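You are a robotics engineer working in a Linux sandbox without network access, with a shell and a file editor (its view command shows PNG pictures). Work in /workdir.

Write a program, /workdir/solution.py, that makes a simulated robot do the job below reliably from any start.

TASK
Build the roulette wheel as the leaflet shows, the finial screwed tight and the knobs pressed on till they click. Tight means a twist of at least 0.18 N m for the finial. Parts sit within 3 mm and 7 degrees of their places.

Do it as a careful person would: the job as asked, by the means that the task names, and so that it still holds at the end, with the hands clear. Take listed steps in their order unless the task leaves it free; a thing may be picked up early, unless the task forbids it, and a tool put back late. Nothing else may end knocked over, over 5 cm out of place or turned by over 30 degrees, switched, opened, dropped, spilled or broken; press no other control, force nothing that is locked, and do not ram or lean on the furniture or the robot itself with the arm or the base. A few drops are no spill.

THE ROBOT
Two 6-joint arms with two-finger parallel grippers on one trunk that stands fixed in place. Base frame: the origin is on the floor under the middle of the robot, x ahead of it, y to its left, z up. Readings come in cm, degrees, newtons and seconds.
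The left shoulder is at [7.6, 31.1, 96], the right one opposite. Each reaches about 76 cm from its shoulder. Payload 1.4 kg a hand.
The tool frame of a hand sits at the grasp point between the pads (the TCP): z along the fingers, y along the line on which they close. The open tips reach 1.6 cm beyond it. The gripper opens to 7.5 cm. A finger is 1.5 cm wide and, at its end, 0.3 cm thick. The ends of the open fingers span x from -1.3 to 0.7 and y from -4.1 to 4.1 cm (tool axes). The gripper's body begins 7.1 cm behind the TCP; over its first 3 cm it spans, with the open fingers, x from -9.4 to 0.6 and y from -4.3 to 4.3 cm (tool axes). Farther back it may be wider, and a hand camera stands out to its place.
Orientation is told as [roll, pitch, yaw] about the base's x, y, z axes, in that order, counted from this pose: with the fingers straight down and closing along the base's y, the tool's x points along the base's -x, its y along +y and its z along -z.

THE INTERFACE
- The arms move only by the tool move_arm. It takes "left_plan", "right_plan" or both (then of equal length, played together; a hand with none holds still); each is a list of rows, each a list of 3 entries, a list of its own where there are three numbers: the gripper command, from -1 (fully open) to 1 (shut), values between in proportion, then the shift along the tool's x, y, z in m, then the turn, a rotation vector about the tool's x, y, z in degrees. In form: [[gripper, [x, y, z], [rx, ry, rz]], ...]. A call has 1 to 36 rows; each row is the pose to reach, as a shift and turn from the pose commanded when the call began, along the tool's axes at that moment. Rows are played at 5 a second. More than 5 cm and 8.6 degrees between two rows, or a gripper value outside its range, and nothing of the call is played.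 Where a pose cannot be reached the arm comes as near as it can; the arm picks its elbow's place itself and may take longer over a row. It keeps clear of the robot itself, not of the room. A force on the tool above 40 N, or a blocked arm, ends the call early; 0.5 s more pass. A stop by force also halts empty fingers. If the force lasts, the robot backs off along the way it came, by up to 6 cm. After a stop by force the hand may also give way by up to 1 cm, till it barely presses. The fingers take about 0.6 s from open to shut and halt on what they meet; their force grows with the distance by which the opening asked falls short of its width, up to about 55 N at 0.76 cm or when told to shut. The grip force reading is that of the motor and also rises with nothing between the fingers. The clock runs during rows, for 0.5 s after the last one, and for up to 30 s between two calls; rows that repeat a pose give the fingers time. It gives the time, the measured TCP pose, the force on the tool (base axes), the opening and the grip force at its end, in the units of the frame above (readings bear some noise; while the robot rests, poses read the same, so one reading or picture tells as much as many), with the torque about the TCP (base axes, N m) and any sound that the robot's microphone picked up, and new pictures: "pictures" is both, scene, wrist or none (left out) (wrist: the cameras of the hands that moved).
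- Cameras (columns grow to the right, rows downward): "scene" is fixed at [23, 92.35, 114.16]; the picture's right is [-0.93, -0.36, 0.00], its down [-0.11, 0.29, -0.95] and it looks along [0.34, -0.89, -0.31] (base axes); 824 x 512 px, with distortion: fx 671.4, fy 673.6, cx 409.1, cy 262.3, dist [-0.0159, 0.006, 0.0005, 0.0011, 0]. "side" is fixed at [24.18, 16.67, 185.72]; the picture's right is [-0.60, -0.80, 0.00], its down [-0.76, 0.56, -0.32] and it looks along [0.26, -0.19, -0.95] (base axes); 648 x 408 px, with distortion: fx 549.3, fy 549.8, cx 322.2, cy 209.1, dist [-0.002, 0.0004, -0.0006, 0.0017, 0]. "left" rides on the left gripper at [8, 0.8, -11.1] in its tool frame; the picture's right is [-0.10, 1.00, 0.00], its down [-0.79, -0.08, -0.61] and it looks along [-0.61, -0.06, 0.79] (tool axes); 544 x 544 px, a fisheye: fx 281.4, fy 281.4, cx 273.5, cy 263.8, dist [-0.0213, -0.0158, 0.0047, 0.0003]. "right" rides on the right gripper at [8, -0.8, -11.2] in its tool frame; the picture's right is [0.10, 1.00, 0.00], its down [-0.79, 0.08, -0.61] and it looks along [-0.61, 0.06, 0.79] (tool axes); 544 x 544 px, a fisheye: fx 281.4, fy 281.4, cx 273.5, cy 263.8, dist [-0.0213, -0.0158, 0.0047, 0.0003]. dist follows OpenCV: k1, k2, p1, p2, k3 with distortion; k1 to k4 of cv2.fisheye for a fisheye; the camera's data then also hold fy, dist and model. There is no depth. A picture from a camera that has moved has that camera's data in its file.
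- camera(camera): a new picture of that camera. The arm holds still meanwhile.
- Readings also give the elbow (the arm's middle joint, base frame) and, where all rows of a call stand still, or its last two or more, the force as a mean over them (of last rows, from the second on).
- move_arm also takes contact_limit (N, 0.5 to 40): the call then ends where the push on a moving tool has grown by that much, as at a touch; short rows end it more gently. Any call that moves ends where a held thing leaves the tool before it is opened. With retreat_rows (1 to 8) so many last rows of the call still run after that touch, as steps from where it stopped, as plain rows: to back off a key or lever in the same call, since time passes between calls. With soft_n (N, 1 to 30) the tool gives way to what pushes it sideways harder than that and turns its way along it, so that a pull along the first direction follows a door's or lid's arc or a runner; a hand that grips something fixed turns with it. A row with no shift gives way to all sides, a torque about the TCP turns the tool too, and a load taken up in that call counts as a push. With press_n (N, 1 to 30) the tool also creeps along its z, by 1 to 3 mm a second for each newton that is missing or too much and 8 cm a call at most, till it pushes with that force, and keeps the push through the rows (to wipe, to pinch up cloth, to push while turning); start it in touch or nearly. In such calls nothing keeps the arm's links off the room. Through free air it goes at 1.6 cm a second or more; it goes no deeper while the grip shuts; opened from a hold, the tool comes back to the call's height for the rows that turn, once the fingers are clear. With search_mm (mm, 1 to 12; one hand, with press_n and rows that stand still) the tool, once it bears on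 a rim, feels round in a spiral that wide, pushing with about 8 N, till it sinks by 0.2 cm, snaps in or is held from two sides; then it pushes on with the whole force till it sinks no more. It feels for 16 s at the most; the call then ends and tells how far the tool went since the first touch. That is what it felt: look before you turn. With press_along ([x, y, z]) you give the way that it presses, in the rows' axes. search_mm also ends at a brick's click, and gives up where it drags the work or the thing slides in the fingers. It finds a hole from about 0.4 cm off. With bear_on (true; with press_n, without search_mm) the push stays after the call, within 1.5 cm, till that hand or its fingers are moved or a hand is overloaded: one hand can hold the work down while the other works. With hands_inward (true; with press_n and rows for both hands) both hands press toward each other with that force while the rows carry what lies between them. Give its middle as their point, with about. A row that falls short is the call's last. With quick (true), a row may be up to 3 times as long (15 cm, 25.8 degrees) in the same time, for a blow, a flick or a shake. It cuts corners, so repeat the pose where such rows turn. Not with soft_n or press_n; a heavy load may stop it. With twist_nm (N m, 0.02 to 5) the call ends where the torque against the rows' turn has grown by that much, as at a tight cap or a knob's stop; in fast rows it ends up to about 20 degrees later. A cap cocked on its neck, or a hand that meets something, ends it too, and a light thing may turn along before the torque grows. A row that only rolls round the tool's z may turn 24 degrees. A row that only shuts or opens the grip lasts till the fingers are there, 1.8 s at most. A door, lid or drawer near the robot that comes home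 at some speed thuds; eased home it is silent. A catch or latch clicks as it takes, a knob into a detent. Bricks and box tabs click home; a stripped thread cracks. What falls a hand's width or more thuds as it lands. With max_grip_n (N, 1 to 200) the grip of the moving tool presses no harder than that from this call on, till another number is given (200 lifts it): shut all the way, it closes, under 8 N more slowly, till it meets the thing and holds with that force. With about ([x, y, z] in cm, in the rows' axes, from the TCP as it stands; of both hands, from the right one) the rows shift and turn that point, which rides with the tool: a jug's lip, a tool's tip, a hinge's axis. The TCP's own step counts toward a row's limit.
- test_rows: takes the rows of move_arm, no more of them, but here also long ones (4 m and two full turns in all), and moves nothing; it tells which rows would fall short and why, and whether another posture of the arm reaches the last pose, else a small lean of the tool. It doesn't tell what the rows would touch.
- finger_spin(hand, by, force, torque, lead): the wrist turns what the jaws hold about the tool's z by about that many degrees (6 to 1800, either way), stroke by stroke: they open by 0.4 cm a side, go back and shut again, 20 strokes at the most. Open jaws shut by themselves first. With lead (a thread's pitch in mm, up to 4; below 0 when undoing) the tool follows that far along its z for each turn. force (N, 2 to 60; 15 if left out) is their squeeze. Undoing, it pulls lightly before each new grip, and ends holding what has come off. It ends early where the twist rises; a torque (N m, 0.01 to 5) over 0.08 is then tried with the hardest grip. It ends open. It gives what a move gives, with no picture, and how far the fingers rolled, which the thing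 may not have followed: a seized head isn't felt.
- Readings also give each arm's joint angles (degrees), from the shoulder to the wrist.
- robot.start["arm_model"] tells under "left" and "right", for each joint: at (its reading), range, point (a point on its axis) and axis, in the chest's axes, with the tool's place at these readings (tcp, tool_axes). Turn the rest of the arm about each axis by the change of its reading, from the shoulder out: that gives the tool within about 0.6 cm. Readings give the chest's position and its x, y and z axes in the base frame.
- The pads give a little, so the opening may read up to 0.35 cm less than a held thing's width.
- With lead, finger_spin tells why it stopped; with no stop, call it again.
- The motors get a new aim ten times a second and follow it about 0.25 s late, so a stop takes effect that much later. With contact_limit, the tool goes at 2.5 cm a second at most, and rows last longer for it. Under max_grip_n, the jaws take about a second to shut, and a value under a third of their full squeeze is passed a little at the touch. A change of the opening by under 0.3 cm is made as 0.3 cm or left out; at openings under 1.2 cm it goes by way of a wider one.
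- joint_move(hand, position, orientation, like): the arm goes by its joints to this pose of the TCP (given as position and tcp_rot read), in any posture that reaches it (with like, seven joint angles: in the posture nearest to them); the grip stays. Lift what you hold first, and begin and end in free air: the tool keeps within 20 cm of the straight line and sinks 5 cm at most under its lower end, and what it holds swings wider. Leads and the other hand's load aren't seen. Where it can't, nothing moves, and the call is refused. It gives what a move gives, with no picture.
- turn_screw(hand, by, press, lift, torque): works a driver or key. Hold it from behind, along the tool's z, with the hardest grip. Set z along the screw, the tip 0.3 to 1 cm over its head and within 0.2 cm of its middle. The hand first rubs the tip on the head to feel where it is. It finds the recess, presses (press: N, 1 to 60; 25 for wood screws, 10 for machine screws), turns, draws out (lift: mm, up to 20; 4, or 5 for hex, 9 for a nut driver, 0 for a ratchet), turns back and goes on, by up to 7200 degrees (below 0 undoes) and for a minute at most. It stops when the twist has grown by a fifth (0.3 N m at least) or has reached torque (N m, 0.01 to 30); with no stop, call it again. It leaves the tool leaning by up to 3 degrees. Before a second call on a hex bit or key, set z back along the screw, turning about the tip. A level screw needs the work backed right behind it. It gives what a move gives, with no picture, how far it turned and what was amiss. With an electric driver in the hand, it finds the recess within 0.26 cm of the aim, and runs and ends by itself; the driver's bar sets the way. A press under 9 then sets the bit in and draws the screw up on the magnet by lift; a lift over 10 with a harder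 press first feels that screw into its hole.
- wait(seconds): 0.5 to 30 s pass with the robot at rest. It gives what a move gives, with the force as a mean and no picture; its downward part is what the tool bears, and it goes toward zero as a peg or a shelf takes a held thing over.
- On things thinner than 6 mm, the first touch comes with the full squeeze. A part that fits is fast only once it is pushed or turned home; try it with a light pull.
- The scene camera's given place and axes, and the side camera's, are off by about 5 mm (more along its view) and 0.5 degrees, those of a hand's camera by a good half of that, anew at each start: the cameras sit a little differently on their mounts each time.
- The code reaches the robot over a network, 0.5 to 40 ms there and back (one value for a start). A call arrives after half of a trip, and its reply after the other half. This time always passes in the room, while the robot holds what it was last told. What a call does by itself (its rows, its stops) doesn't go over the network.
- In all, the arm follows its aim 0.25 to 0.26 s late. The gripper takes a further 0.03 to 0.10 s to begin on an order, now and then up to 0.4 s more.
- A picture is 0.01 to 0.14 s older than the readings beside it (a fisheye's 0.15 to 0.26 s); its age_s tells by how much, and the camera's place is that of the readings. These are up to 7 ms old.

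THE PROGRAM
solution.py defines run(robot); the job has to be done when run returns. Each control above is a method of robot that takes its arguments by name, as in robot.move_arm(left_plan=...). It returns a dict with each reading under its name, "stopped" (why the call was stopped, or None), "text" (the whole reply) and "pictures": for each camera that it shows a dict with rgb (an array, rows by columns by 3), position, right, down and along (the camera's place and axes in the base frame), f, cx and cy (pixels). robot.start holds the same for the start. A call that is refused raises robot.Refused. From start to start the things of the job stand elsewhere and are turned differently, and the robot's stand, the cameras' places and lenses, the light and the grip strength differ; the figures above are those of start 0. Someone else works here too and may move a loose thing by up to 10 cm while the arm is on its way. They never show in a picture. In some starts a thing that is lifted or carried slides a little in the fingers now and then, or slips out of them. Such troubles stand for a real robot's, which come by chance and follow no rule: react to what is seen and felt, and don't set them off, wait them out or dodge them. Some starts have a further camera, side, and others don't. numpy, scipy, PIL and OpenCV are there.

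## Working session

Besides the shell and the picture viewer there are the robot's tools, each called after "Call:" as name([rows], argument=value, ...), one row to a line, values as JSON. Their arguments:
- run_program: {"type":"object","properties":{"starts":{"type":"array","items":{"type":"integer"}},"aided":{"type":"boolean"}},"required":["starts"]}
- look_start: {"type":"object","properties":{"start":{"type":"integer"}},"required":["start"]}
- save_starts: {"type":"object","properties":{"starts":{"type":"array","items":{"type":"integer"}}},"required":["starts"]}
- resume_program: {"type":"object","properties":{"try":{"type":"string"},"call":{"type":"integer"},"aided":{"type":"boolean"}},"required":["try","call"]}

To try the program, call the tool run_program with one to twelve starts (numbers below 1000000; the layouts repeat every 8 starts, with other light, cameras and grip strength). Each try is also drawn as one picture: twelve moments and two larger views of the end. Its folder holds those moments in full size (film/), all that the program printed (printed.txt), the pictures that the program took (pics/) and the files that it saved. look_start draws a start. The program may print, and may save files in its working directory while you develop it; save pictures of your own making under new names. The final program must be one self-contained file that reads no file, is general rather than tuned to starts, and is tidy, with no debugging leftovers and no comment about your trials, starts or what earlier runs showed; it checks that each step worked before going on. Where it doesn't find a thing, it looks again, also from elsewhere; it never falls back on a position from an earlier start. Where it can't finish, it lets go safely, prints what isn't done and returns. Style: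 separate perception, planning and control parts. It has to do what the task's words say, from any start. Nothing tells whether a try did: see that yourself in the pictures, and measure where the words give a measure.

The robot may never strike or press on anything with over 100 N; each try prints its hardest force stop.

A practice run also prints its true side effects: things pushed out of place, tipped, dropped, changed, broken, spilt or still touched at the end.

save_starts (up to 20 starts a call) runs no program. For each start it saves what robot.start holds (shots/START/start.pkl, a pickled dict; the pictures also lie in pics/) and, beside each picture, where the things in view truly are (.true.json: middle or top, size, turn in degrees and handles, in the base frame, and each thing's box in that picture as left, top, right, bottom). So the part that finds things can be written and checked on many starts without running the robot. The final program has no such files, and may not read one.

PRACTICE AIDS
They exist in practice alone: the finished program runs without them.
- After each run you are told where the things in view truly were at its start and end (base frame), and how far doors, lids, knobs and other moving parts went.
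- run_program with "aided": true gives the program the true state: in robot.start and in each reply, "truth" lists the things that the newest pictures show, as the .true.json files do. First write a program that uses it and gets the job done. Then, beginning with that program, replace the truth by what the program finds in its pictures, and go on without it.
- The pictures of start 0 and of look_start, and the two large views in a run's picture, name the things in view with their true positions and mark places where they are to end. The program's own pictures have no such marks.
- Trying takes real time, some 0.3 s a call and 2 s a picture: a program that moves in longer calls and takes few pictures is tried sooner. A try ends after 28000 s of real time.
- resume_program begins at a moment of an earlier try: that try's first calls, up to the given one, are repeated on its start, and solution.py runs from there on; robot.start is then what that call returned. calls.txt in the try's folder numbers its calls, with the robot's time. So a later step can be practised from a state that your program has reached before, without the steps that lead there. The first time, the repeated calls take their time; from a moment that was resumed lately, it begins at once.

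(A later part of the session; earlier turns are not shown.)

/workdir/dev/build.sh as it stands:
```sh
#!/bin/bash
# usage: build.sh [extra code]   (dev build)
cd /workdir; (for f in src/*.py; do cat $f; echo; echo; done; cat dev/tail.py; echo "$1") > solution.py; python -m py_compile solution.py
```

```bash
cd /workdir; cut -c1-460 runs/059_start241/notes.txt
```

```text
[637 745s] left 15 0 -20 model 15.50 left hand would fall short: row 13, 14, 15, 16, 17, 18, 19, 20, 21, 22, 23 (row 13: the arm would meet the robot's body; short by 0.3 cm and 0.0 degrees; no clear posture reaches the last pose from here)
[637 745s] left 15 0 -30 model 14.50 left hand would fall short: row 15, 16, 17, 18, 19, 20, 21, 22, 23 (row 15: the arm would meet the robot's body; short by 0.4 cm and 0.0 degrees; no clear posture reaches the last pose from here)
[637 745s] left 15 0 -38 model 13.50 left hand would fall short: row 1, 17, 18, 19, 20, 21, 22, 23 (row 1: joint 4 at its end (1 is at the shoulder); short by 7.0 cm and 21.0 degrees; no clear posture reaches the last pose from here; it does with the tool turned by [0.0, 30.0, 0.0] degrees about the base axes)
[637 745s] left 15 0 -44 model 13.00 left hand would fall short: row 1, 2, 19, 20, 21, 22, 23 (row 1: joint 4 at its end (1 is at the shoulder); short by 11.5 cm and 37.0 degrees; no clear posture reaches the last pose from here; it does with the tool turned by [-15.0, 21.0, 15.0] degrees about the base axes)
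[637 745s] left 15 -20 -38 model 15.50 left hand would fall short: row 1, 15, 16, 17, 18, 19, 20, 21, 22, 23 (row 1: joint 4 at its end (1 is at the shoulder); short by 10.2 cm and 25.0 degrees; no clear posture reaches the last pose from here; it does with the tool turned by [10.0, 28.0, 0.0] degrees about the base axes)
[637 746s] left 15 20 -38 model 15.50 left hand would fall short: row 15, 16, 17, 18, 19, 20, 21, 22, 23 (row 15: the arm would meet the robot's body; short by 0.9 cm and 0.0 degrees; no clear posture reaches the last pose from here; it does with the tool turned by [-10.0, 28.0, 0.0] degrees about the base axes)
[637 746s] left 15 180 50 model 99 left hand would fall short: row 1, 2, 3, 4, 5, 6, 7, 8, 9, 10, 11, 12, 13, 14, 15, 16, 17, 18, 19, 20, 21, 22, 23 (row 1: joint 4 at its end (1 is at the shoulder); short by 6.7 cm and 44.0 degrees; no clear posture reaches the last pose from here)
[637 746s] left 15 90 0 model 99 left hand would fall short: row 3, 4, 5, 6, 7, 8, 9, 10, 11, 12, 13, 14, 15, 16, 17, 18, 19, 20, 21, 22, 23 (row 3: joint 6 at its end (1 is at the shoulder); short by 5.9 cm and 0.0 degrees; no clear posture reaches the last pose from here)
[637 746s] left 15 -90 0 model 26.00 left hand would fall short: row 3, 4, 5, 6, 7, 8, 9, 10, 11, 12, 13, 14, 15, 16, 17, 18, 19, 20, 21, 22, 23 (row 3: the arm would meet the robot's body; short by 0.7 cm and 0.0 degrees; no clear posture reaches the last pose from here)
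[637 747s] right 15 0 -20 model 15.50 right hand would fall short: row 1, 2, 3, 4, 5, 6, 7, 8, 9, 10, 11, 12, 13, 14, 15, 16, 17, 18, 19, 20, 21, 22, 23 (row 1: the arm would meet the other arm; short by 33.8 cm and 26.0 degrees; no clear posture reaches the last pose from here)
[637 747s] right 15 0 -30 model 14.50 right hand would fall short: row 1, 2, 3, 4, 5, 6, 7, 8, 9, 10, 11, 12, 13, 14, 15, 16, 17, 18, 19, 20, 21, 22, 23 (row 1: the arm would meet the other arm; short by 33.4 cm and 29.0 degrees; no clear posture reaches the last pose from here)
[637 748s] right 15 0 -38 model 13.50 right hand would fall short: row 1, 2, 3, 4, 5, 6, 7, 8, 9, 10, 11, 12, 13, 14, 15, 16, 17, 18, 19, 20, 21, 22, 23 (row 1: the arm would meet the other arm; short by 33.0 cm and 30.0 degrees; no clear posture reaches the last pose from here)
[637 748s] right 15 0 -44 model 99 right hand would fall short: row 1, 2, 3, 4, 5, 6, 7, 8, 9, 10, 11, 12, 13, 14, 15, 16, 17, 18, 19, 20, 21, 22, 23 (row 1: the arm would meet the other arm; short by 32.7 cm and 32.0 degrees; no clear posture reaches the last pose from here; it does with the tool turned by [15.0, 21.0, -15.0] degrees about the base axes)
[637 749s] right 15 -20 -38 model 15.50 right hand would fall short: row 1, 2, 3, 4, 5, 6, 7, 8, 9, 10, 11, 12, 13, 14, 15, 16, 17, 18, 19, 20, 21, 22, 23 (row 1: the arm would meet the other arm; short by 31.4 cm and 23.0 degrees; no clear posture reaches the last pose from here)
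[637 749s] right 15 20 -38 model 99 right hand would fall short: row 1, 2, 3, 4, 5, 6, 7, 8, 9, 10, 11, 12, 13, 14, 15, 16, 17, 18, 19, 20, 21, 22, 23 (row 1: the arm would meet the other arm; short by 34.7 cm and 40.0 degrees; no clear posture reaches the last pose from here)
[637 749s] right 15 180 50 model 99 right hand would fall short: row 1, 2, 3, 4, 5, 6, 7, 8, 9, 10, 11, 12, 13, 14, 15, 16, 17, 18, 19, 20, 21, 22, 23 (row 1: joint 4 at its end (1 is at the shoulder); short by 41.0 cm and 87.0 degrees; no clear posture reaches the last pose from here)
[637 750s] right 15 90 0 model 26.00 right hand would fall short: row 1, 2, 3, 4, 5, 6, 7, 8, 9, 10, 11, 12, 13, 14, 15, 16, 17, 18, 19, 20, 21, 22, 23 (row 1: the arm would meet the other arm; short by 35.5 cm and 72.0 degrees; no clear posture reaches the last pose from here)
[637 750s] right 15 -90 0 model 99 right hand would fall short: row 1, 2, 3, 4, 5, 6, 7, 8, 9, 10, 11, 12, 13, 14, 15, 16, 17, 18, 19, 20, 21, 22, 23 (row 1: the arm would meet the other arm; short by 29.1 cm and 21.0 degrees; no clear posture reaches the last pose from here)
```

```bash
cd /workdir; dev/build.sh "RESUME=['058_start245/ck_507.pkl']"
```

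```text
(no output)
```

Call:
resume_program(try="058_start245", call=507)

```text
start 245: the program ran to its end; ended at 1520 s after 180 calls; force stops 0; side effects: none; picture: runs/060_start245/film.png
truly, at the start (base frame, cm): roulette bowl middle [32.8, -30.3, 76.8], turned -91.0 degrees; ball bearing middle [24.6, -5.4, 74.5], turned -119.0 degrees; roulette rotor middle [43.0, -58.8, 79.0], turned -90.0 degrees; turret middle [29.2, -11.8, 75.7], turned -83.0 degrees; handle cross middle [45.7, -6.5, 74.7], turned -51.0 degrees; ball deflector middle [24.5, -50.3, 76.0], turned -104.0 degrees; ball deflector middle [23.3, -54.7, 76.0], turned -104.0 degrees; ball deflector middle [22.2, -59.2, 76.0], turned -104.0 degrees; ball deflector middle [21.0, -63.6, 76.0], turned -104.0 degrees; ball deflector middle [29.3, -51.5, 76.0], turned -104.0 degrees; ball deflector middle [28.2, -56.0, 76.0], turned -104.0 degrees; ball deflector middle [27.0, -60.4, 76.0], turned -104.0 degrees; ball deflector middle [25.9, -64.9, 76.0], turned -104.0 degrees; finial middle [19.9, -11.7, 75.7], turned -106.0 degrees; handle knob middle [30.9, -2.9, 74.9], turned -66.0 degrees; handle knob middle [17.0, -5.1, 74.9], turned -126.0 degrees
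truly, at the end (base frame, cm): roulette bowl middle [32.4, -31.8, 76.8], turned -146.0 degrees; ball bearing middle [32.5, -31.8, 75.5], turned -121.0 degrees; roulette rotor middle [32.5, -31.8, 81.0], turned 85.0 degrees; turret middle [32.5, -31.9, 82.1], turned 15.0 degrees; handle cross middle [32.4, -31.8, 84.5], turned 88.0 degrees; ball deflector middle [23.2, -38.1, 78.0], turned -56.0 degrees; ball deflector middle [43.4, -33.9, 78.0], turned -11.0 degrees; ball deflector middle [34.5, -20.9, 78.0], turned -101.0 degrees; ball deflector middle [38.7, -41.0, 78.0], turned 34.0 degrees; ball deflector middle [26.1, -22.6, 78.0], turned 34.0 degrees; ball deflector middle [41.6, -25.5, 78.0], turned -56.0 degrees; ball deflector middle [30.3, -42.8, 78.0], turned -101.0 degrees; ball deflector middle [21.5, -29.7, 78.0], turned -11.0 degrees; finial middle [32.5, -31.8, 86.7], turned 1.0 degrees; handle knob middle [32.6, -27.2, 85.3], turned -110.0 degrees; handle knob middle [27.8, -31.7, 85.3], turned -137.0 degrees
The wheel is built.
```

```bash
cd /workdir; grep -E "TROUBLE|SHORT|STOPPED|PLAN|shift|spin|braking|twists|snap|END|Error" runs/060_start245/notes.txt | cut -c1-200
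```

```text
[518 631s] braking 8.05 [-0.29  0.34 -0.9   1.28  0.45 -0.01]
[537 661s] twists 0.07 [0.   0.04 0.13 0.15 0.17 0.19 0.19 0.17 0.22 0.24 0.28]
[552 682s] twists 0.07 [0.   0.2  0.32 0.29 0.26 0.28 0.26 0.23 0.26 0.22 0.32]
[564 703s] PLAN knob right 0.0 lean 10 yaws 48 6 [30.37 -2.8 ] [ 32.3  -27.07  85.14]
[589 737s] HEARD snap
[589 737s] press 16 42.11 [-0.12  0.62 -0.54 -4.59  0.72 -0.22] snap
[594 744s] PLAN knob right 0.0 lean 10 yaws 75 -13 [24.41  1.33] [ 32.17 -36.08  85.12]
[618 786s] HEARD snap
[618 786s] press 19 42.46 [-0.12 -0.59 -0.59  4.56  0.23  0.14] snap
[623 795s] PLAN knob right 0.7 lean 15 yaws 44 -3 [44.11  7.37] [ 36.79 -31.64  85.16]
[647 830s] HEARD snap
[647 830s] press 16 29.88 [ 0.59  0.01 -0.62  0.12  5.12  0.12] snap
[652 837s] PLAN knob right 8.6 lean -20 yaws 7 -4 [16.52 -5.24] [ 27.71 -31.44  85.19]
[681 883s] HEARD snap
[681 883s] press 16 28.40 [-0.42  0.04 -0.36 -0.06 -5.35  0.07] snap
[687 891s] END
```

```bash
cd /workdir; python dev/final.py /tmp/final.py; grep -nE '^.{121,}$' src/*.py | grep -vE ':\s*(note|mark|keep_dev)\('
```

```text
long lines: 26 of 3114
unused: []
unused in edges {'eye'}
unused in edges {'eye'}
src/20_models.py:55:TURRET = Shape([Lathe([(0.42, 0), (1.6, 0), (1.6, 0.35), (1.18, 0.66), (0.96, 2.8), (1.2, 3.0), (1.2, 3.4), (0.42, 3.4)],
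src/20_models.py:71:TRAY = Shape([box((-8.8, 8.8), (-4.2, 4.2), (0, 1.59), [(1, 3), (3, 7), (7, 5), (5, 1), (0, 2), (2, 6), (6, 4), (4, 0)])])
src/30_vision.py:88:        return np.array([np.uint8(255 * strength * np.maximum((uneven * math.cos(a) + skew * math.sin(a)) / size, 0) ** 3)
src/30_vision.py:101:        ground = self.on_level(4 * np.dstack(np.meshgrid(*map(np.arange, coarse.shape[1::-1]))) + 1.5, self.cloth.height)
src/35_calibration.py:131:            slopes = np.array([misfit(sighting, values[used] + 1e-4 * axis) - errors for axis in np.eye(len(used))]) * 1e4
src/35_calibration.py:172:        rings = (np.exp(-(radius - inner) ** 2 / 3) / inner - np.exp(-(radius - outer) ** 2 / 3) / outer) / (38 * radius)
src/37_table.py:85:        weights = cv2.resize(seen * ((view.eye[2] - self.height) / far) ** 4, self.SIZE, interpolation=cv2.INTER_NEAREST)
src/37_table.py:102:            inner, edge, outer = (self.under(shape, upright(middle, yaw), margin)[100 - half:101 + half, 100 - half:101 + half]
src/37_table.py:131:                found.append(Thing(Kind("screen", Shape([Convex(np.vstack([foot, foot + lean]) - middle)])), frame(middle)))
src/39_world.py:127:        match = max([firm] + [match for match, odds in zip(slid, (0.12, 0.16, 0.16)) if match.score > firm.score + odds],
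src/40_strays.py:134:        if apart(home.pose, frame(centre)) < Ground.REACH and is_at_home(world, views_down_on(world, views, home.point), home):
src/50_space.py:82:        self.obstacles = [(thing.kind.shape, thing.pose, -0.08 if working_on and thing.root is working_on.root else margin)
src/50_space.py:142:        ends = [(start, np.nan_to_num(self.rooms(start, gap, grip, reserve), neginf=0)), (end, self.rooms(end, gap, grip))]
src/50_space.py:173:        for shift, lean in ((0 * out, 0), (-3 * out, 0), (3 * out, 0), (3 * AHEAD, 0), (0 * out, 10), (-6 * out, 10), (0 * out, 22)):
src/53_wheel.py:27:            out = min(length((pose[:3, 3] - hand_axes(yaw_of(pose) + turn, 22 * DEG) @ HAND_OFFSET - arm.model.base)[:2])
src/53_wheel.py:55:    steps = np.array([(x, y, 0) for x in np.arange(-12, 12.1, 1) for y in np.arange(-12, 12.1, 1) if x * x + y * y < 150])
src/53_wheel.py:86:                    found.append((np.minimum(joints - JOINT_LOW, JOINT_HIGH - joints).min(), Shift(space.arm, bearing, way, goal)))
src/53_wheel.py:115:        if space.room(pose, A_FINIAL.opening, reserve=4 * DEG) > 0.1 and space.joints(raised(pose, 2.5), 2 * DEG) is not None:
src/53_wheel.py:144:    angle = min((heading(seat.point - world.bowl.point) - facing + 25 * DEG) % (2 * math.pi) for seat in seats) - 25 * DEG
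src/55_views.py:15:    return [polar_pose(base, inward * (swing + aside) * DEG, reach, height, inward * (yaw - 2 * aside) * DEG, lean * DEG)
src/55_views.py:27:        pose = polar_pose(base, heading(bowl[:3, 3] - base) + random.uniform(-0.8, 0.8), random.uniform(20, min(far + 6, 60)),
src/55_views.py:28:                          bowl[2, 3] - base[2] + random.uniform(16, 25), random.uniform(-1.2, 1.2), random.uniform(-0.2, 0.8))
src/55_views.py:48:                 for short, height, yaw, lean in itertools.product(range(-6, 25, 3), (10, 14), (0, -50, 50), (0, 15, 30))]
src/75_seeker.py:21:        close = self.views(spot, lambda space: close_poses(space, guess, 3, lambda view: looks_down_on(world, view, spot)))
src/80_fitter.py:56:            if abs(arm.gap - kind.gap + kind.width - hold.width) < 0.3 and abs(arm.hand[2, 3] - grasp.pose[2, 3]) < allowed:
src/85_turner.py:49:            return [arm.aim_for(grasp_pose(A_FINIAL, frame(row[1:] + height * UP), row[0], stroke.lean)) for row in rows]
```

```bash
cd /workdir; cat src/30_vision.py; sed -n 110,210p src/35_calibration.py
```

```text
# ======================================================================================
# Perception
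# ======================================================================================

NEAR_EDGE = 16.0


@dataclass
class Cloth:
    """The table top as one camera sees it."""
    hue: np.ndarray
    height: float


class View:
    """A picture of a hand's fisheye camera; pose is where that camera is believed to be."""

    ORIENTATIONS = 8

    def __init__(self, picture, pose):
        self.rgb, self.pose = picture["rgb"], pose
        self.focal = np.array([picture["f"], picture.get("fy", picture["f"])])
        self.centre = np.array([picture["cx"], picture["cy"]])
        self.lens = np.array(picture["dist"], float)
        self.hand, self.blockers, self.cloth = None, [], None

    @property
    def eye(self):
        return self.pose[:3, 3]

    def _bend(self, angle):
        square = np.minimum(angle * angle, 2.5)
        return 1 + square * (self.lens[0] + square * (self.lens[1] + square * (self.lens[2] + square * self.lens[3])))

    def project(self, points):
        local = localise(self.pose, points)
        across = np.hypot(local[..., 0], local[..., 1]) + 1e-12
        angle = np.arctan2(across, local[..., 2])
        return local[..., :2] * (angle * self._bend(angle) / across)[..., None] * self.focal + self.centre

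    def rays(self, pixels):
        offset = (np.asarray(pixels, float) - self.centre) / self.focal
        bent = np.linalg.norm(offset, axis=-1) + 1e-12
        angle = bent
        for _ in range(6):
            angle = bent / self._bend(angle)
        local = np.concatenate([offset * (np.sin(angle) / bent)[..., None], np.cos(angle)[..., None]], axis=-1)
        return local @ self.pose[:3, :3].T

    def on_level(self, pixels, height):
        rays = self.rays(pixels)
        return self.eye + rays * ((height - self.eye[2]) / np.minimum(rays[..., 2], -0.02))[..., None]

    def shows(self, points, blockers=()):
        """Which points lie in the picture, above the hand's body and behind no blocker."""
        pixels = self.project(points)
        offset = pixels - self.centre
        seen = (np.linalg.norm(offset, axis=1) < 1.02 * self.focal[0]) & (offset[:, 1] < 0.3 * self.focal[1])
        seen &= (pixels > 4).all(axis=1) & (pixels[:, 0] < self.rgb.shape[1] - 5)
        for shape, pose, margin in itertools.chain(self.blockers, blockers):
            if seen.any():
                seen[seen] = ~shape.cuts(localise(pose, points[seen]), localise(pose, self.eye), margin)
        return seen

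    @cached_property
    def tones(self):
        """Lightness, redness and yellowness, each relative to the brightness round about."""
        smooth = cv2.GaussianBlur(self.rgb.astype(np.float32), (0, 0), 0.6)
        mix = np.float32([[1 / 3, 1 / 3, 1 / 3], [1.5, -1.5, 0], [0.75, 0.75, -1.5]])
        return cv2.transform(smooth, mix), cv2.GaussianBlur(smooth.mean(axis=2), (0, 0), 3) + 12

    def structure(self, blur):
        """The squared slopes of the tones at each pixel: their sum, and two numbers that tell their direction."""
        tones, level = self.tones
        across, down = (cv2.Sobel(tones, cv2.CV_32F, *order, scale=1 / 8) / level[..., None]
                        for order in ((1, 0), (0, 1)))
        parts = across ** 2 + down ** 2, across ** 2 - down ** 2, 2 * across * down
        return cv2.GaussianBlur(np.dstack([part.sum(axis=2) for part in parts]), (0, 0), blur)

    @cached_property
    def edge_maps(self):
        """For each orientation, from 0 to 255, how surely an edge with that normal passes by each pixel."""
        _, uneven, skew = cv2.split(self.structure(0.7))
        size = np.hypot(uneven, skew) + 1e-9
        strength = size / (size + 0.05 ** 2)
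        strength *= np.sqrt(size / cv2.dilate(size, np.ones((5, 5), np.uint8)))
        angles = np.arange(self.ORIENTATIONS) * 2 * math.pi / self.ORIENTATIONS
        return np.array([np.uint8(255 * strength * np.maximum((uneven * math.cos(a) + skew * math.sin(a)) / size, 0) ** 3)
                         for a in angles])

    def hues(self):
        """Red and blue relative to green, and green itself, all as logarithms."""
        logs = np.log(cv2.GaussianBlur(self.rgb.astype(np.float32), (0, 0), 0.9) + 8)
        return cv2.transform(logs, np.float32([[1, -1, 0], [0, -1, 1], [0, 1, 0]]))

    @cached_property
    def oddness(self):
        """From 0 to 1, how unlike the table top round about each pixel is."""
        hues = self.hues()
        coarse = cv2.resize(hues, None, fx=0.25, fy=0.25, interpolation=cv2.INTER_AREA)
        ground = self.on_level(4 * np.dstack(np.meshgrid(*map(np.arange, coarse.shape[1::-1]))) + 1.5, self.cloth.height)
        plain = (ground[..., 0] > NEAR_EDGE) & (np.linalg.norm(ground - self.eye, axis=2) < 70)
        plain[plain] = self.shows(ground[plain])
        usual = np.float32([*self.cloth.hue, 0])
        for _ in range(4):
            like = plain * np.exp(-np.square(coarse[..., :2] - usual[:2]).sum(axis=2) / 0.012) + 1e-12
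            usual = (like[..., None] * coarse).sum(axis=(0, 1)) / like.sum()
            usual[:2] = np.clip(usual[:2], self.cloth.hue - 0.08, self.cloth.hue + 0.08)
        like = plain * np.exp(-np.square(coarse[..., :2] - usual[:2]).sum(axis=2) / 0.025)
        local = cv2.GaussianBlur(like[..., None] * coarse, (0, 0), 5) + 0.02 * usual
        local /= cv2.GaussianBlur(like, (0, 0), 5)[..., None] + 0.02
        local[..., :2] = np.clip(local[..., :2], usual[:2] - 0.07, usual[:2] + 0.07)
        change = hues - cv2.resize(local, hues.shape[1::-1])
        far = np.square(change[..., :2] / 0.13).sum(axis=2) + np.square(np.maximum(change[..., 2], 0) / 0.35)
        return np.float32(far ** 2 / (1 + far ** 2))

    def crossings(self, pixels, normals, steps, reach):
        """The offsets and strengths of the four strongest edges along each normal."""
        pace = 0.5 if reach < 6 else 1.0
        offsets = np.arange(-reach - 1, reach + 1.01, pace)
        line = pixels[:, None] + normals[:, None] * offsets[:, None]
        sideways = 1.2 * normals[:, None, ::-1] * (-1, 1)
        tones, level = self.tones
        profile = sum(sample(tones, line + k * sideways) for k in (-1, 0, 1)) / 3
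        slope = (profile[:, 2:] - profile[:, :-2]) / (2 * pace)
        strength = np.linalg.norm(slope, axis=2) * ((slope * steps[:, None]).sum(axis=2) >= 0)
        before, peak, after = strength[:, :-2], strength[:, 1:-1], strength[:, 2:]
        places = offsets[2:-2] + pace * 0.5 * (before - after) / np.minimum(before - 2 * peak + after, -1e-9)
        peak = peak * ((peak > before) & (peak >= after)) / sample(level, line[:, 2:-2])
        best = np.argsort(-peak, axis=1)[:, :4]
        return np.take_along_axis(places, best, 1), np.take_along_axis(peak, best, 1)


def sample(image, pixels, blend=cv2.INTER_CUBIC):
    pixels = pixels.astype(np.float32)
    return cv2.remap(image, pixels[..., 0], pixels[..., 1], blend, borderMode=cv2.BORDER_REPLICATE)


class Outline:
    """The edges of a shape at a pose as they would show in a view."""

    def __init__(self, view, shape, pose, blockers=()):
        spacing = 3.0 * length(view.eye - pose[:3, 3]) / view.focal[0]
        rows = shape.edges(localise(pose, view.eye), spacing)
        points = carry(pose, rows[:, :3])
        seen = view.shows(points, blockers)
        self.share = seen.mean()
        self.view, self.pose, self.rows, self.points = view, pose, rows[seen], points[seen]
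        self.pixels = view.project(self.points)
        tangents = unit(view.project(self.points + 0.01 * self.rows[:, 3:6] @ pose[:3, :3].T) - self.pixels)
        self.normals = tangents[:, ::-1] * (-1, 1)

    def __len__(self):
        return len(self.points)

    def slopes(self):
        """How each pixel moves with a nudge of the pose: an array of points x 2 x 6."""
        by_shift = np.stack([self.view.project(self.points + 1e-3 * axis) - self.pixels for axis in np.eye(3)], 2) * 1e3
        lever = (self.points - self.pose[:3, 3])[:, None]
        return np.concatenate([by_shift, np.cross(lever, by_shift)], axis=2)

    def best_shift(self, reach):
        """The shift in the picture at which the outline lies best on edges, and how well."""
        maps, count = self.view.edge_maps, View.ORIENTATIONS
        kinds = np.round(np.arctan2(self.normals[:, 1], self.normals[:, 0]) / math.pi * count).astype(int) % count
        total = np.zeros((2 * reach + 1,) * 2, np.float32)
        for kind, (u, v) in zip(kinds, np.round(self.pixels).astype(int) - reach):
            patch = maps[kind, max(v, 0):v + len(total), max(u, 0):u + len(total)]
            top, left = max(-v, 0), max(-u, 0)
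            total[top:top + patch.shape[0], left:left + patch.shape[1]] += patch
        total = cv2.GaussianBlur(total, (0, 0), 0.8) / (255 * len(self))
        offsets = np.arange(-reach, reach + 1)
        total *= 1 - 0.1 * (offsets ** 2 + offsets[:, None] ** 2) / reach ** 2
        v, u = np.unravel_index(total.argmax(), total.shape)
        return np.array([u - reach, v - reach], float), float(total[v, u])


@dataclass
class Match:
    """A shape fitted to a picture. score is the share of its visible edges that were found."""
    pose: np.ndarray
    score: float = 0.0
    share: float = 0.0
    information: np.ndarray = field(default_factory=lambda: np.zeros((6, 6)))
    outline: Outline = None
    weights: np.ndarray = None
    errors: np.ndarray = None


def search(view, shape, pose, doubt, blockers=(), yaws=(0.0,)):
    """Slides and turns the outline over the picture, as far as the doubt allows."""
    best = Match(pose)
    for yaw in yaws:
        outline = Outline(view, shape, nudged(pose, [0, 0, 0, 0, 0, yaw]), blockers)
        if len(outline) < 8:
            continue
        slope = outline.slopes().mean(axis=0)[:, :3]
        blur = slope @ doubt[:3, :3] @ slope.T
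        shift, score = outline.best_shift(int(np.clip(2.5 * math.sqrt(np.linalg.eigvalsh(blur)[1]), 3, 70)))
        if score > best.score:
            best = Match(shifted(outline.pose, doubt[:3, :3] @ slope.T @ np.linalg.solve(blur, shift)), score)
    return best


def refine(view, shape, pose, doubt, blockers=(), expected=None, reaches=(5, 3, 2)):
    """Draws the outline onto the nearest edges; the doubt is about the expected pose."""
    expected = pose if expected is None else expected
    prior = np.linalg.inv(doubt)
    for reach in reaches:
        outline = Outline(view, shape, pose, blockers)
        if len(outline) < 8:
            return Match(pose)
        slopes = np.einsum("nk,nkj->nj", outline.normals, outline.slopes())
        offsets, strengths = view.crossings(outline.pixels, outline.normals, outline.rows[:, 6:], reach)
        trust = strengths ** 2.5 / (strengths ** 2 + 0.05 ** 2) / np.sqrt(strengths.max(axis=1, keepdims=True) + 1e-9)
        pull, step = prior @ step_between(pose, expected), np.zeros(6)
        for width in np.geomspace(0.5 * reach, max(0.6, 0.2 * reach), 8):
            errors = offsets - (slopes @ step)[:, None]
            weights = trust * np.exp(-0.5 * (errors / width) ** 2)
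            weights /= weights.sum(axis=1, keepdims=True) + 0.15
            weighted = slopes.T * (0.6 / width ** 2)
            information = (weighted * weights.sum(axis=1)) @ slopes
            step = np.linalg.solve(information + prior, weighted @ (weights * offsets).sum(axis=1) + pull)
        pose = nudged(pose, step)
    found = weights.sum(axis=1)
    errors = (weights * offsets).sum(axis=1) / (found + 1e-9)
    return Match(pose, float(found.mean() / 0.87), outline.share, information, outline, found, errors)


def locate(view, shape, expected, doubt, blockers=(), yaws=(0.0,)):
    rough = search(view, shape, expected, doubt, blockers, yaws)
    return refine(view, shape, rough.pose, doubt, blockers, expected) if rough.score else rough
    """
    models = list(dict.fromkeys(sighting.model for sighting in sightings))
    size, deviations = len(ArmModel.DEVIATIONS), ArmModel.DEVIATIONS
    first = [sightings[stands.index(stand)].bowl for stand in range(max(stands) + 1)]
    values = np.concatenate([model.errors / deviations for model in models]
                            + [[*bowl[:2, 3], yaw_of(bowl)] for bowl in first] + [[first[0][2, 3]]])
    free = size * len(models)
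    prior = np.where(np.arange(len(values)) < free, 1.0, 1e-6)

    def misfit(sighting, own):
        hand = sighting.model.hand(sighting.joints, own[:size] * deviations)
        x, y, yaw, height = own[size:]
        seen = yaw_of(sighting.bowl)
        bowl = upright((x, y, height), seen + wrapped(yaw - seen, 90 * DEG))
        return sighting.weight @ step_between(hand, bowl @ sighting.hand_in_bowl)

    for attempt in range(4):
        normal, pull, misfits = np.diag(prior), -prior * values * (prior == 1), []
        for sighting, stand in zip(sightings, stands):
            used = np.r_[size * models.index(sighting.model) + np.arange(size), free + 3 * stand + np.arange(3), -1]
            errors = misfit(sighting, values[used])
            slopes = np.array([misfit(sighting, values[used] + 1e-4 * axis) - errors for axis in np.eye(len(used))]) * 1e4
            weight = 1 / (1 + errors @ errors / 25) if attempt else 1
            normal[np.ix_(used, used)] += weight * slopes @ slopes.T
            pull[used] -= weight * slopes @ errors
            misfits.append(length(errors))
        values = values + np.linalg.solve(normal, pull)
    bowls = [upright((x, y, values[-1]), yaw) for x, y, yaw in values[free:-1].reshape(-1, 3)]
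    errors = {model: values[size * k:size * (k + 1)] * deviations for k, model in enumerate(models)}
    cost = values[:free] @ values[:free] + 25 * np.log1p(np.square(misfits) / 25).sum()
    return Calibration(errors, bowls, misfits, cost)


def calibrate_allowing_a_move(sightings):
    """As calibrate; if the sightings disagree, the bowl may have been moved between two of them."""
    count = len(sightings)
    still = calibrate(sightings, [0] * count)
    if max(still.misfits) < 6:
        return still
    moved = [calibrate(sightings, [0] * first + [1] * (count - first)) for first in range(1, count)]
    return min([still] + moved, key=lambda result: result.cost + 20 * len(result.bowls))


# ---- finding the bowl ----------------------------------------------------------------

def spot_bowl(view):
    """Seeks the bowl's light ring anywhere in a view, at any depth; gives its rough pose."""
    half, pace = 150, 0.012
    steps = np.arange(-half, half + 1) * pace
    rays = np.dstack([*np.meshgrid(steps, steps), -np.ones((len(steps),) * 2)])
    points = view.eye + 30 * rays
    seen = view.shows(points[::3, ::3].reshape(-1, 3)).reshape(points[::3, ::3].shape[:2]).astype(np.uint8)
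    seen = cv2.erode(cv2.resize(seen, rays.shape[:2]), np.ones((5, 5), np.uint8))
    tones, level = (sample(image, view.project(points), cv2.INTER_LINEAR) for image in view.tones)
    warmth = cv2.GaussianBlur((tones[..., 0] + 0.7 * tones[..., 2]) / (level + 10), (0, 0), 1)
    slopes = [cv2.Sobel(warmth, cv2.CV_32F, *order, scale=1 / 8) for order in ((1, 0), (0, 1))]
    slopes = [part * seen / (np.hypot(*slopes) + 0.04) for part in slopes]
    best = (0.0, None)
    for depth in np.geomspace(17, 48, 28):
        inner, outer = 9.37 / (depth + 0.45) / pace, 12.66 / depth / pace
        x, y = np.meshgrid(*[np.arange(-int(outer) - 3, int(outer) + 4, dtype=np.float32)] * 2)
        radius = np.hypot(x, y) + 1e-6
        rings = (np.exp(-(radius - inner) ** 2 / 3) / inner - np.exp(-(radius - outer) ** 2 / 3) / outer) / (38 * radius)
        score = sum(cv2.filter2D(part, -1, (rings * axis).astype(np.float32), borderType=cv2.BORDER_CONSTANT)
                    for part, axis in zip(slopes, (x, y)))
        at = np.unravel_index(score.argmax(), score.shape)
        if score[at] > best[0]:
            best = (score[at], upright(view.eye + depth * rays[at] - 4.03 * UP))
    return best


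def fit_bowl(view, filled, expected, doubt, blockers=(), yaw_known=True):
    """Fits the bowl by its rings first and then by its slots, of which some may be filled."""
    slots, whole = bowl_shapes(filled)
    rough = search(view, BOWL, expected, doubt, blockers)
    pose = refine(view, BOWL, rough.pose, doubt, blockers, expected, (10, 5, 3)).pose
    turns = np.arange(-6, 7, 1.5) if yaw_known else np.arange(-45, 45, 1.5)
    outlines = [Outline(view, slots, pose @ upright((0, 0, 0), turn * DEG), blockers) for turn in turns]
    pose = max(outlines, key=lambda outline: outline.best_shift(2)[1] if len(outline) else 0).pose
    return refine(view, whole, pose, doubt, blockers, reaches=(4, 2.5, 2))


def sight_bowl(shot, expected=None, filled=()):
    """The bowl in a shot, near where it is expected or else anywhere; None if it does not show well."""
    view, doubt = shot.view(), spread(1.5, 1.5, 4 * DEG, 0.5)
    yaw = 0.0 if expected is None else yaw_of(expected)
    for pose in [expected, None][expected is None:]:
        pose = spot_bowl(view)[1] if pose is None else pose
        if pose is not None:
            match = fit_bowl(view, filled, upright(pose[:3, 3], yaw), doubt, yaw_known=False)
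            near = length(view.eye - match.pose[:3, 3]) < 60
            if match.score > 0.75 and match.share > 0.3 and near and tilt_of(match.pose) < 11 * DEG:
                return Sighting(shot, view, match)
    return None
```

```bash
cd /workdir; cat src/37_table.py; cat dev/ed.py
```

```text
# ---- what lies on the table ----------------------------------------------------------

def cloth_round(views, bowl):
    """The table top, as it looks round the bowl."""
    ring = carry(bowl, np.vstack([ring_edge(radius, 0, 1)[:, :3] for radius in (17, 19, 21)]))
    hues = np.vstack([sample(view.hues(), view.project(ring)[None])[0][view.shows(ring, [(BOWL, bowl, 1.0)]), :2]
                      for view in views])
    some = hues[::1 + len(hues) // 600]
    near = np.linalg.norm(hues[:, None] - some, axis=2) < 0.08
    return Cloth(hues[near[:, near.sum(axis=0).argmax()]].mean(axis=0), bowl[2, 3])


def silhouette(view, shape, pose):
    """The mask of a shape in a view, and the pixel of the mask's corner."""
    lumps = [view.project(carry(pose, lump)) for lump in shape.lumps]
    corner = np.floor(np.min([lump.min(axis=0) for lump in lumps], axis=0)).astype(int)
    size = np.ceil(np.max([lump.max(axis=0) for lump in lumps], axis=0)).astype(int) - corner + 1

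    def hull(pixels):
        points = cv2.convexHull(np.round((pixels - corner + 0.25) * 32).astype(np.int32))
        return cv2.fillConvexPoly(np.zeros(size[::-1] * 2, np.uint8), points, 1, shift=4)

    mask = np.max([hull(lump) for lump in lumps], axis=0)
    if shape.bore:
        mask -= np.min([mask] + [hull(view.project(carry(pose, end))) for end in shape.bore], axis=0)
    return cv2.resize(mask.astype(np.float32), size, interpolation=cv2.INTER_AREA), corner


def covers(view, shapes, point, table, blockers):
    """Lays the silhouettes of upright shapes, with some play, on what should be bare table and is not.

    Gives for each the area in cm2 that this explains, less the table it would hide, and its share of the silhouette.
    """
    scale = view.focal[0] / length(view.eye - point)
    reach, half = round(0.8 * scale), round(6 * scale)
    origin = np.round(view.project(point)).astype(int) - half
    pixels = origin + np.dstack(np.meshgrid(*[np.arange(2 * half + 1)] * 2))
    ground = view.on_level(pixels[::2, ::2], table.height)
    plain = table.carries(ground, 0.7)
    plain[plain] = view.shows(ground[plain], blockers)
    plain = np.kron(plain, np.ones((2, 2), np.float32))[:-1, :-1]
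    layers = plain * (2 * sample(view.oddness, pixels, cv2.INTER_NEAREST) - 1), plain
    found = []
    for shape in shapes:
        mask, corner = silhouette(view, shape, upright(point))
        size = np.add(mask.shape[::-1], 2 * reach)
        gains, areas = (cv2.matchTemplate(cv2.getRectSubPix(layer, size, corner - origin - reach + (size - 1) / 2),
                                          mask, cv2.TM_CCORR) for layer in layers)
        found.append((gains.max() / scale ** 2, gains.max() / max(areas.flat[gains.argmax()], 0.6 * mask.sum())))
    return found


class TableMap:
    """The table from above, as most views agree on it."""

    PACE, CORNER, SIZE = 0.25, np.array([14.0, -84.0]), (304, 672)

    def __init__(self, views, height, wheel):
        self.height = height
        self.points = self.place(np.dstack(np.meshgrid(*map(np.arange, self.SIZE))))
        total, odd = sum(self._votes(view, as_blockers(wheel, 0.5)) for view in views)
        self.seen = total > 0
        self.odd = np.where(self.seen, np.clip(3 * odd / (total + 1e-12) - 1.3, 0, 1), 0.5)
        self.bare = self.odd < 0.4
        wide = cv2.morphologyEx(self.bare.astype(np.uint8), cv2.MORPH_OPEN, disc(2.5 / self.PACE))
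        bowl = self.under(BOWL, wheel[0].pose, 2)
        _, labels = cv2.connectedComponents(cv2.medianBlur((self.bare | bowl).astype(np.uint8), 3))
        wide[labels != labels[bowl].max()] = 0
        if wide.sum() * self.PACE ** 2 < 300:
            raise Trouble("the table is nowhere to be seen")
        top = cv2.fillConvexPoly(np.zeros_like(wide), cv2.convexHull(cv2.findNonZero(wide)), 1)
        self.top, self.inland = top > 0, cv2.distanceTransform(top, cv2.DIST_L2, 3) * self.PACE

    def place(self, cells):
        level = self.CORNER + self.PACE * np.asarray(cells)
        return np.concatenate([level, np.full_like(level[..., :1], self.height)], axis=-1)

    def _votes(self, view, blockers):
        """How much a view counts for each cell, the more the steeper it looks, and how much of that says not bare."""
        points = self.points + 0.5 * UP
        coarse = points[2::4, 2::4]
        far = np.linalg.norm(coarse - view.eye, axis=2)
        seen = far < 68
        seen[seen] = view.shows(coarse[seen], blockers)
        weights = cv2.resize(seen * ((view.eye[2] - self.height) / far) ** 4, self.SIZE, interpolation=cv2.INTER_NEAREST)
        return np.array([weights, weights * sample(view.oddness, view.project(points), cv2.INTER_LINEAR)])

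    def under(self, shape, pose, margin):
        """The cells below a shape."""
        mask = np.zeros(self.SIZE[::-1], np.uint8)
        for lump in shape.lumps:
            cells = (carry(pose, lump)[:, :2] - self.CORNER) / self.PACE
            cv2.fillConvexPoly(mask, cv2.convexHull(np.round(cells).astype(np.int32)), 1)
        return cv2.dilate(mask, disc(margin / self.PACE)) > 0

    def best_fit(self, shape, yaws, taken):
        """Where the footprint of a large shape fits best; gives the pose and how well, up to 1."""
        signs = np.where(taken, 0, 2 * self.odd - 1).astype(np.float32)
        middle, half = self.points[100, 100], round((shape.extent + 3) / self.PACE)
        best = (None, -np.inf)
        for yaw in yaws:
            inner, edge, outer = (self.under(shape, upright(middle, yaw), margin)[100 - half:101 + half, 100 - half:101 + half]
                                  for margin in (0, 0.5, 1.75))
            kernel = inner / inner.sum() - (outer & ~edge) / (outer & ~edge).sum()
            fit = np.where(self.top, cv2.filter2D(signs, -1, kernel.astype(np.float32)) / 2, -1)
            at = np.unravel_index(fit.argmax(), fit.shape)
            if fit[at] > best[1]:
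                best = (upright(self.points[at], yaw), float(fit[at]))
        return best

    def spots(self, taken):
        """The middles of small patches that have bare table round them, the most marked first."""
        known = self.seen & ~taken
        marked = cv2.GaussianBlur(np.where(known, self.odd, 0).astype(np.float32), (0, 0), 0.6 / self.PACE)
        ring = disc(3.5 / self.PACE) - np.pad(disc(2.5 / self.PACE), round(1 / self.PACE))
        bare, total = (cv2.filter2D(cells.astype(np.float32), -1, ring) for cells in (known & self.bare, known))
        peaks = (marked >= cv2.dilate(marked, disc(1.3 / self.PACE))) & (marked > 0.3) & (bare > 0.55 * total + 10)
        peaks &= (cv2.dilate(self.top.astype(np.uint8), disc(1 / self.PACE)) > 0) & (self.points[..., 0] > 15.4)
        return self.points[peaks][np.argsort(-marked[peaks])]

    def screens(self, taken, centre):
        """Large things other than the parts, such as the leaflet, as tall shapes that lean away from a centre."""
        odd = cv2.morphologyEx((self.top & ~self.bare & ~taken).astype(np.uint8), cv2.MORPH_OPEN, disc(3 / self.PACE))
        count, labels = cv2.connectedComponents(odd)
        found = []
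        for label in range(1, count):
            if (self.seen & (labels == label)).sum() * self.PACE ** 2 > 40:
                foot = self.place(cv2.convexHull(cv2.findNonZero((labels == label).astype(np.uint8)))[:, 0])
                middle = foot.mean(axis=0)
                lean = 7 * direction(heading(middle - centre)) + 26 * UP
                found.append(Thing(Kind("screen", Shape([Convex(np.vstack([foot, foot + lean]) - middle)])), frame(middle)))
        return found

    def carries(self, points, margin=0.0):
        """Which points lie over the table top, and some way from its edge."""
        cells = np.round((points[..., :2] - self.CORNER) / self.PACE).astype(int)
        inside = np.clip(cells, 0, np.subtract(self.SIZE, 1))
        return (self.inland[inside[..., 1], inside[..., 0]] > margin) & (cells == inside).all(axis=-1)


def disc(radius):
    return cv2.getStructuringElement(cv2.MORPH_ELLIPSE, (2 * round(radius) + 1,) * 2)


def as_blockers(things, margin=0.2):
    return [(thing.kind.shape, thing.pose, margin) for thing in things]


def best_views(views, point, blockers, count):
    """The nearest views that show all round a point."""
    round_about = point + np.array([[1.5, 0, 0], [-1.5, 0, 0], [0, 1.5, 0], [0, -1.5, 0], [0, 0, 3]])
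    clear = [view for view in views if view.shows(round_about, blockers).sum() >= 4]
    return sorted(clear, key=lambda view: length(view.eye - point))[:count]


def placed(kind, pose, views, blockers):
    """A thing near an upright pose, placed as the views that show it best agree."""
    doubt = spread(0.5, 0.15, 0.3 * DEG, 3 * DEG)
    matches = [locate(view, kind.shape, pose, doubt, blockers) for view in best_views(views, pose[:3, 3], blockers, 4)]
    steps = [step_between(pose, match.pose) for match in matches if match.score > 0.7]
    step = np.median(steps, axis=0) if steps else np.zeros(6)
    return Thing(kind, upright(pose[:3, 3] + step[:3] * (1, 1, 0), yaw_of(pose) + step[5]))


def find_things(table, views, wheel, wanted):
    """What stands on the mapped table besides the wheel: the tray, the wanted kinds of parts, and screens."""
    found = []

    def taken():
        return np.any([table.under(thing.kind.shape, thing.pose, 0.8) for thing in wheel[:1] + found], axis=0)

    for kind, yaws in ((A_ROTOR, [0]), (A_TRAY, range(0, 180, 6)), (A_CROSS, range(0, 90, 6))):
        if kind in wanted or kind is A_TRAY:
            pose, fit = table.best_fit(kind.shape, np.multiply(yaws, DEG), taken())
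            note("large", kind.name, fit, pose[:2, 3])
            if fit > 0.62:
                found.append(placed(kind, pose, views, as_blockers(wheel + found)))
    found += table.screens(taken(), wheel[0].point)
    blockers, small = as_blockers(wheel + found), [kind for kind in wanted if kind in SMALL_KINDS]
    shapes, spots, fits, sure = [kind.shape for kind in SMALL_KINDS] + [OVERSIZE], [], [], []
    for spot in table.spots(taken()):
        best = best_views(views, spot, blockers, 4)
        if best and all(length(spot - other) > 2.2 for other in spots):
            gains, shares = np.mean([covers(view, shapes, spot, table, blockers) for view in best], axis=0).T
            note("spot", spot[:2], len(best), gains, shares)
            if shares[gains.argmax()] > 0.35 and shares[-1] < 0.45:
                spots.append(spot)
                sure.append(len(best) > 1)
                fits.append([max(gains[k], 0) / gains.max() + 0.5 * shares[k] + 0.25 * min(len(best), 3)
                             for k in map(SMALL_KINDS.index, small)])
    named = dict(zip(*linear_sum_assignment(np.reshape(fits, (len(spots), len(small))), maximize=True)))
    return found + [placed(small[named[k]], upright(spot), views, blockers) if k in named
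                    else Thing(A_STRANGER, upright(spot)) for k, spot in enumerate(spots) if k in named or sure[k]]
def sub(p,a,b):
    import glob
    p=glob.glob('/workdir/src/'+p+'*')[0]; s=open(p).read(); assert s.count(a)==1,(p,s.count(a),a); open(p,'w').write(s.replace(a,b))
```

```bash
cd /workdir; wc -l src/*.py; grep -nE '^.{121,}$' src/*.py | grep -vE ':\s*(note|mark|keep_dev)\('
```

```text
    25 src/00_head.py
   280 src/10_geometry.py
   321 src/20_models.py
   232 src/30_vision.py
   203 src/35_calibration.py
   193 src/37_table.py
   135 src/39_world.py
   145 src/40_strays.py
   175 src/50_space.py
   237 src/52_grasps.py
   204 src/53_wheel.py
    73 src/55_views.py
   170 src/60_arm.py
   111 src/70_cell.py
    74 src/75_seeker.py
   195 src/80_fitter.py
   166 src/85_turner.py
   173 src/90_job.py
  3112 total
src/20_models.py:55:TURRET = Shape([Lathe([(0.42, 0), (1.6, 0), (1.6, 0.35), (1.18, 0.66), (0.96, 2.8), (1.2, 3.0), (1.2, 3.4), (0.42, 3.4)],
src/20_models.py:71:TRAY = Shape([box((-8.8, 8.8), (-4.2, 4.2), (0, 1.59), [(1, 3), (3, 7), (7, 5), (5, 1), (0, 2), (2, 6), (6, 4), (4, 0)])])
src/30_vision.py:88:        return np.array([np.uint8(255 * strength * np.maximum((uneven * math.cos(a) + skew * math.sin(a)) / size, 0) ** 3)
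src/30_vision.py:101:        ground = self.on_level(4 * np.dstack(np.meshgrid(*map(np.arange, coarse.shape[1::-1]))) + 1.5, self.cloth.height)
src/35_calibration.py:131:            slopes = np.array([misfit(sighting, values[used] + 1e-4 * axis) - errors for axis in np.eye(len(used))]) * 1e4
src/35_calibration.py:172:        rings = (np.exp(-(radius - inner) ** 2 / 3) / inner - np.exp(-(radius - outer) ** 2 / 3) / outer) / (38 * radius)
src/37_table.py:85:        weights = cv2.resize(seen * ((view.eye[2] - self.height) / far) ** 4, self.SIZE, interpolation=cv2.INTER_NEAREST)
src/37_table.py:102:            inner, edge, outer = (self.under(shape, upright(middle, yaw), margin)[100 - half:101 + half, 100 - half:101 + half]
src/37_table.py:131:                found.append(Thing(Kind("screen", Shape([Convex(np.vstack([foot, foot + lean]) - middle)])), frame(middle)))
src/39_world.py:127:        match = max([firm] + [match for match, odds in zip(slid, (0.12, 0.16, 0.16)) if match.score > firm.score + odds],
src/40_strays.py:134:        if apart(home.pose, frame(centre)) < Ground.REACH and is_at_home(world, views_down_on(world, views, home.point), home):
src/50_space.py:82:        self.obstacles = [(thing.kind.shape, thing.pose, -0.08 if working_on and thing.root is working_on.root else margin)
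src/50_space.py:142:        ends = [(start, np.nan_to_num(self.rooms(start, gap, grip, reserve), neginf=0)), (end, self.rooms(end, gap, grip))]
src/50_space.py:173:        for shift, lean in ((0 * out, 0), (-3 * out, 0), (3 * out, 0), (3 * AHEAD, 0), (0 * out, 10), (-6 * out, 10), (0 * out, 22)):
src/53_wheel.py:27:            out = min(length((pose[:3, 3] - hand_axes(yaw_of(pose) + turn, 22 * DEG) @ HAND_OFFSET - arm.model.base)[:2])
src/53_wheel.py:55:    steps = np.array([(x, y, 0) for x in np.arange(-12, 12.1, 1) for y in np.arange(-12, 12.1, 1) if x * x + y * y < 150])
src/53_wheel.py:86:                    found.append((np.minimum(joints - JOINT_LOW, JOINT_HIGH - joints).min(), Shift(space.arm, bearing, way, goal)))
src/53_wheel.py:115:        if space.room(pose, A_FINIAL.opening, reserve=4 * DEG) > 0.1 and space.joints(raised(pose, 2.5), 2 * DEG) is not None:
src/53_wheel.py:144:    angle = min((heading(seat.point - world.bowl.point) - facing + 25 * DEG) % (2 * math.pi) for seat in seats) - 25 * DEG
src/55_views.py:15:    return [polar_pose(base, inward * (swing + aside) * DEG, reach, height, inward * (yaw - 2 * aside) * DEG, lean * DEG)
src/55_views.py:27:        pose = polar_pose(base, heading(bowl[:3, 3] - base) + random.uniform(-0.8, 0.8), random.uniform(20, min(far + 6, 60)),
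src/55_views.py:28:                          bowl[2, 3] - base[2] + random.uniform(16, 25), random.uniform(-1.2, 1.2), random.uniform(-0.2, 0.8))
src/55_views.py:48:                 for short, height, yaw, lean in itertools.product(range(-6, 25, 3), (10, 14), (0, -50, 50), (0, 15, 30))]
src/75_seeker.py:21:        close = self.views(spot, lambda space: close_poses(space, guess, 3, lambda view: looks_down_on(world, view, spot)))
src/80_fitter.py:56:            if abs(arm.gap - kind.gap + kind.width - hold.width) < 0.3 and abs(arm.hand[2, 3] - grasp.pose[2, 3]) < allowed:
src/85_turner.py:49:            return [arm.aim_for(grasp_pose(A_FINIAL, frame(row[1:] + height * UP), row[0], stroke.lean)) for row in rows]
```

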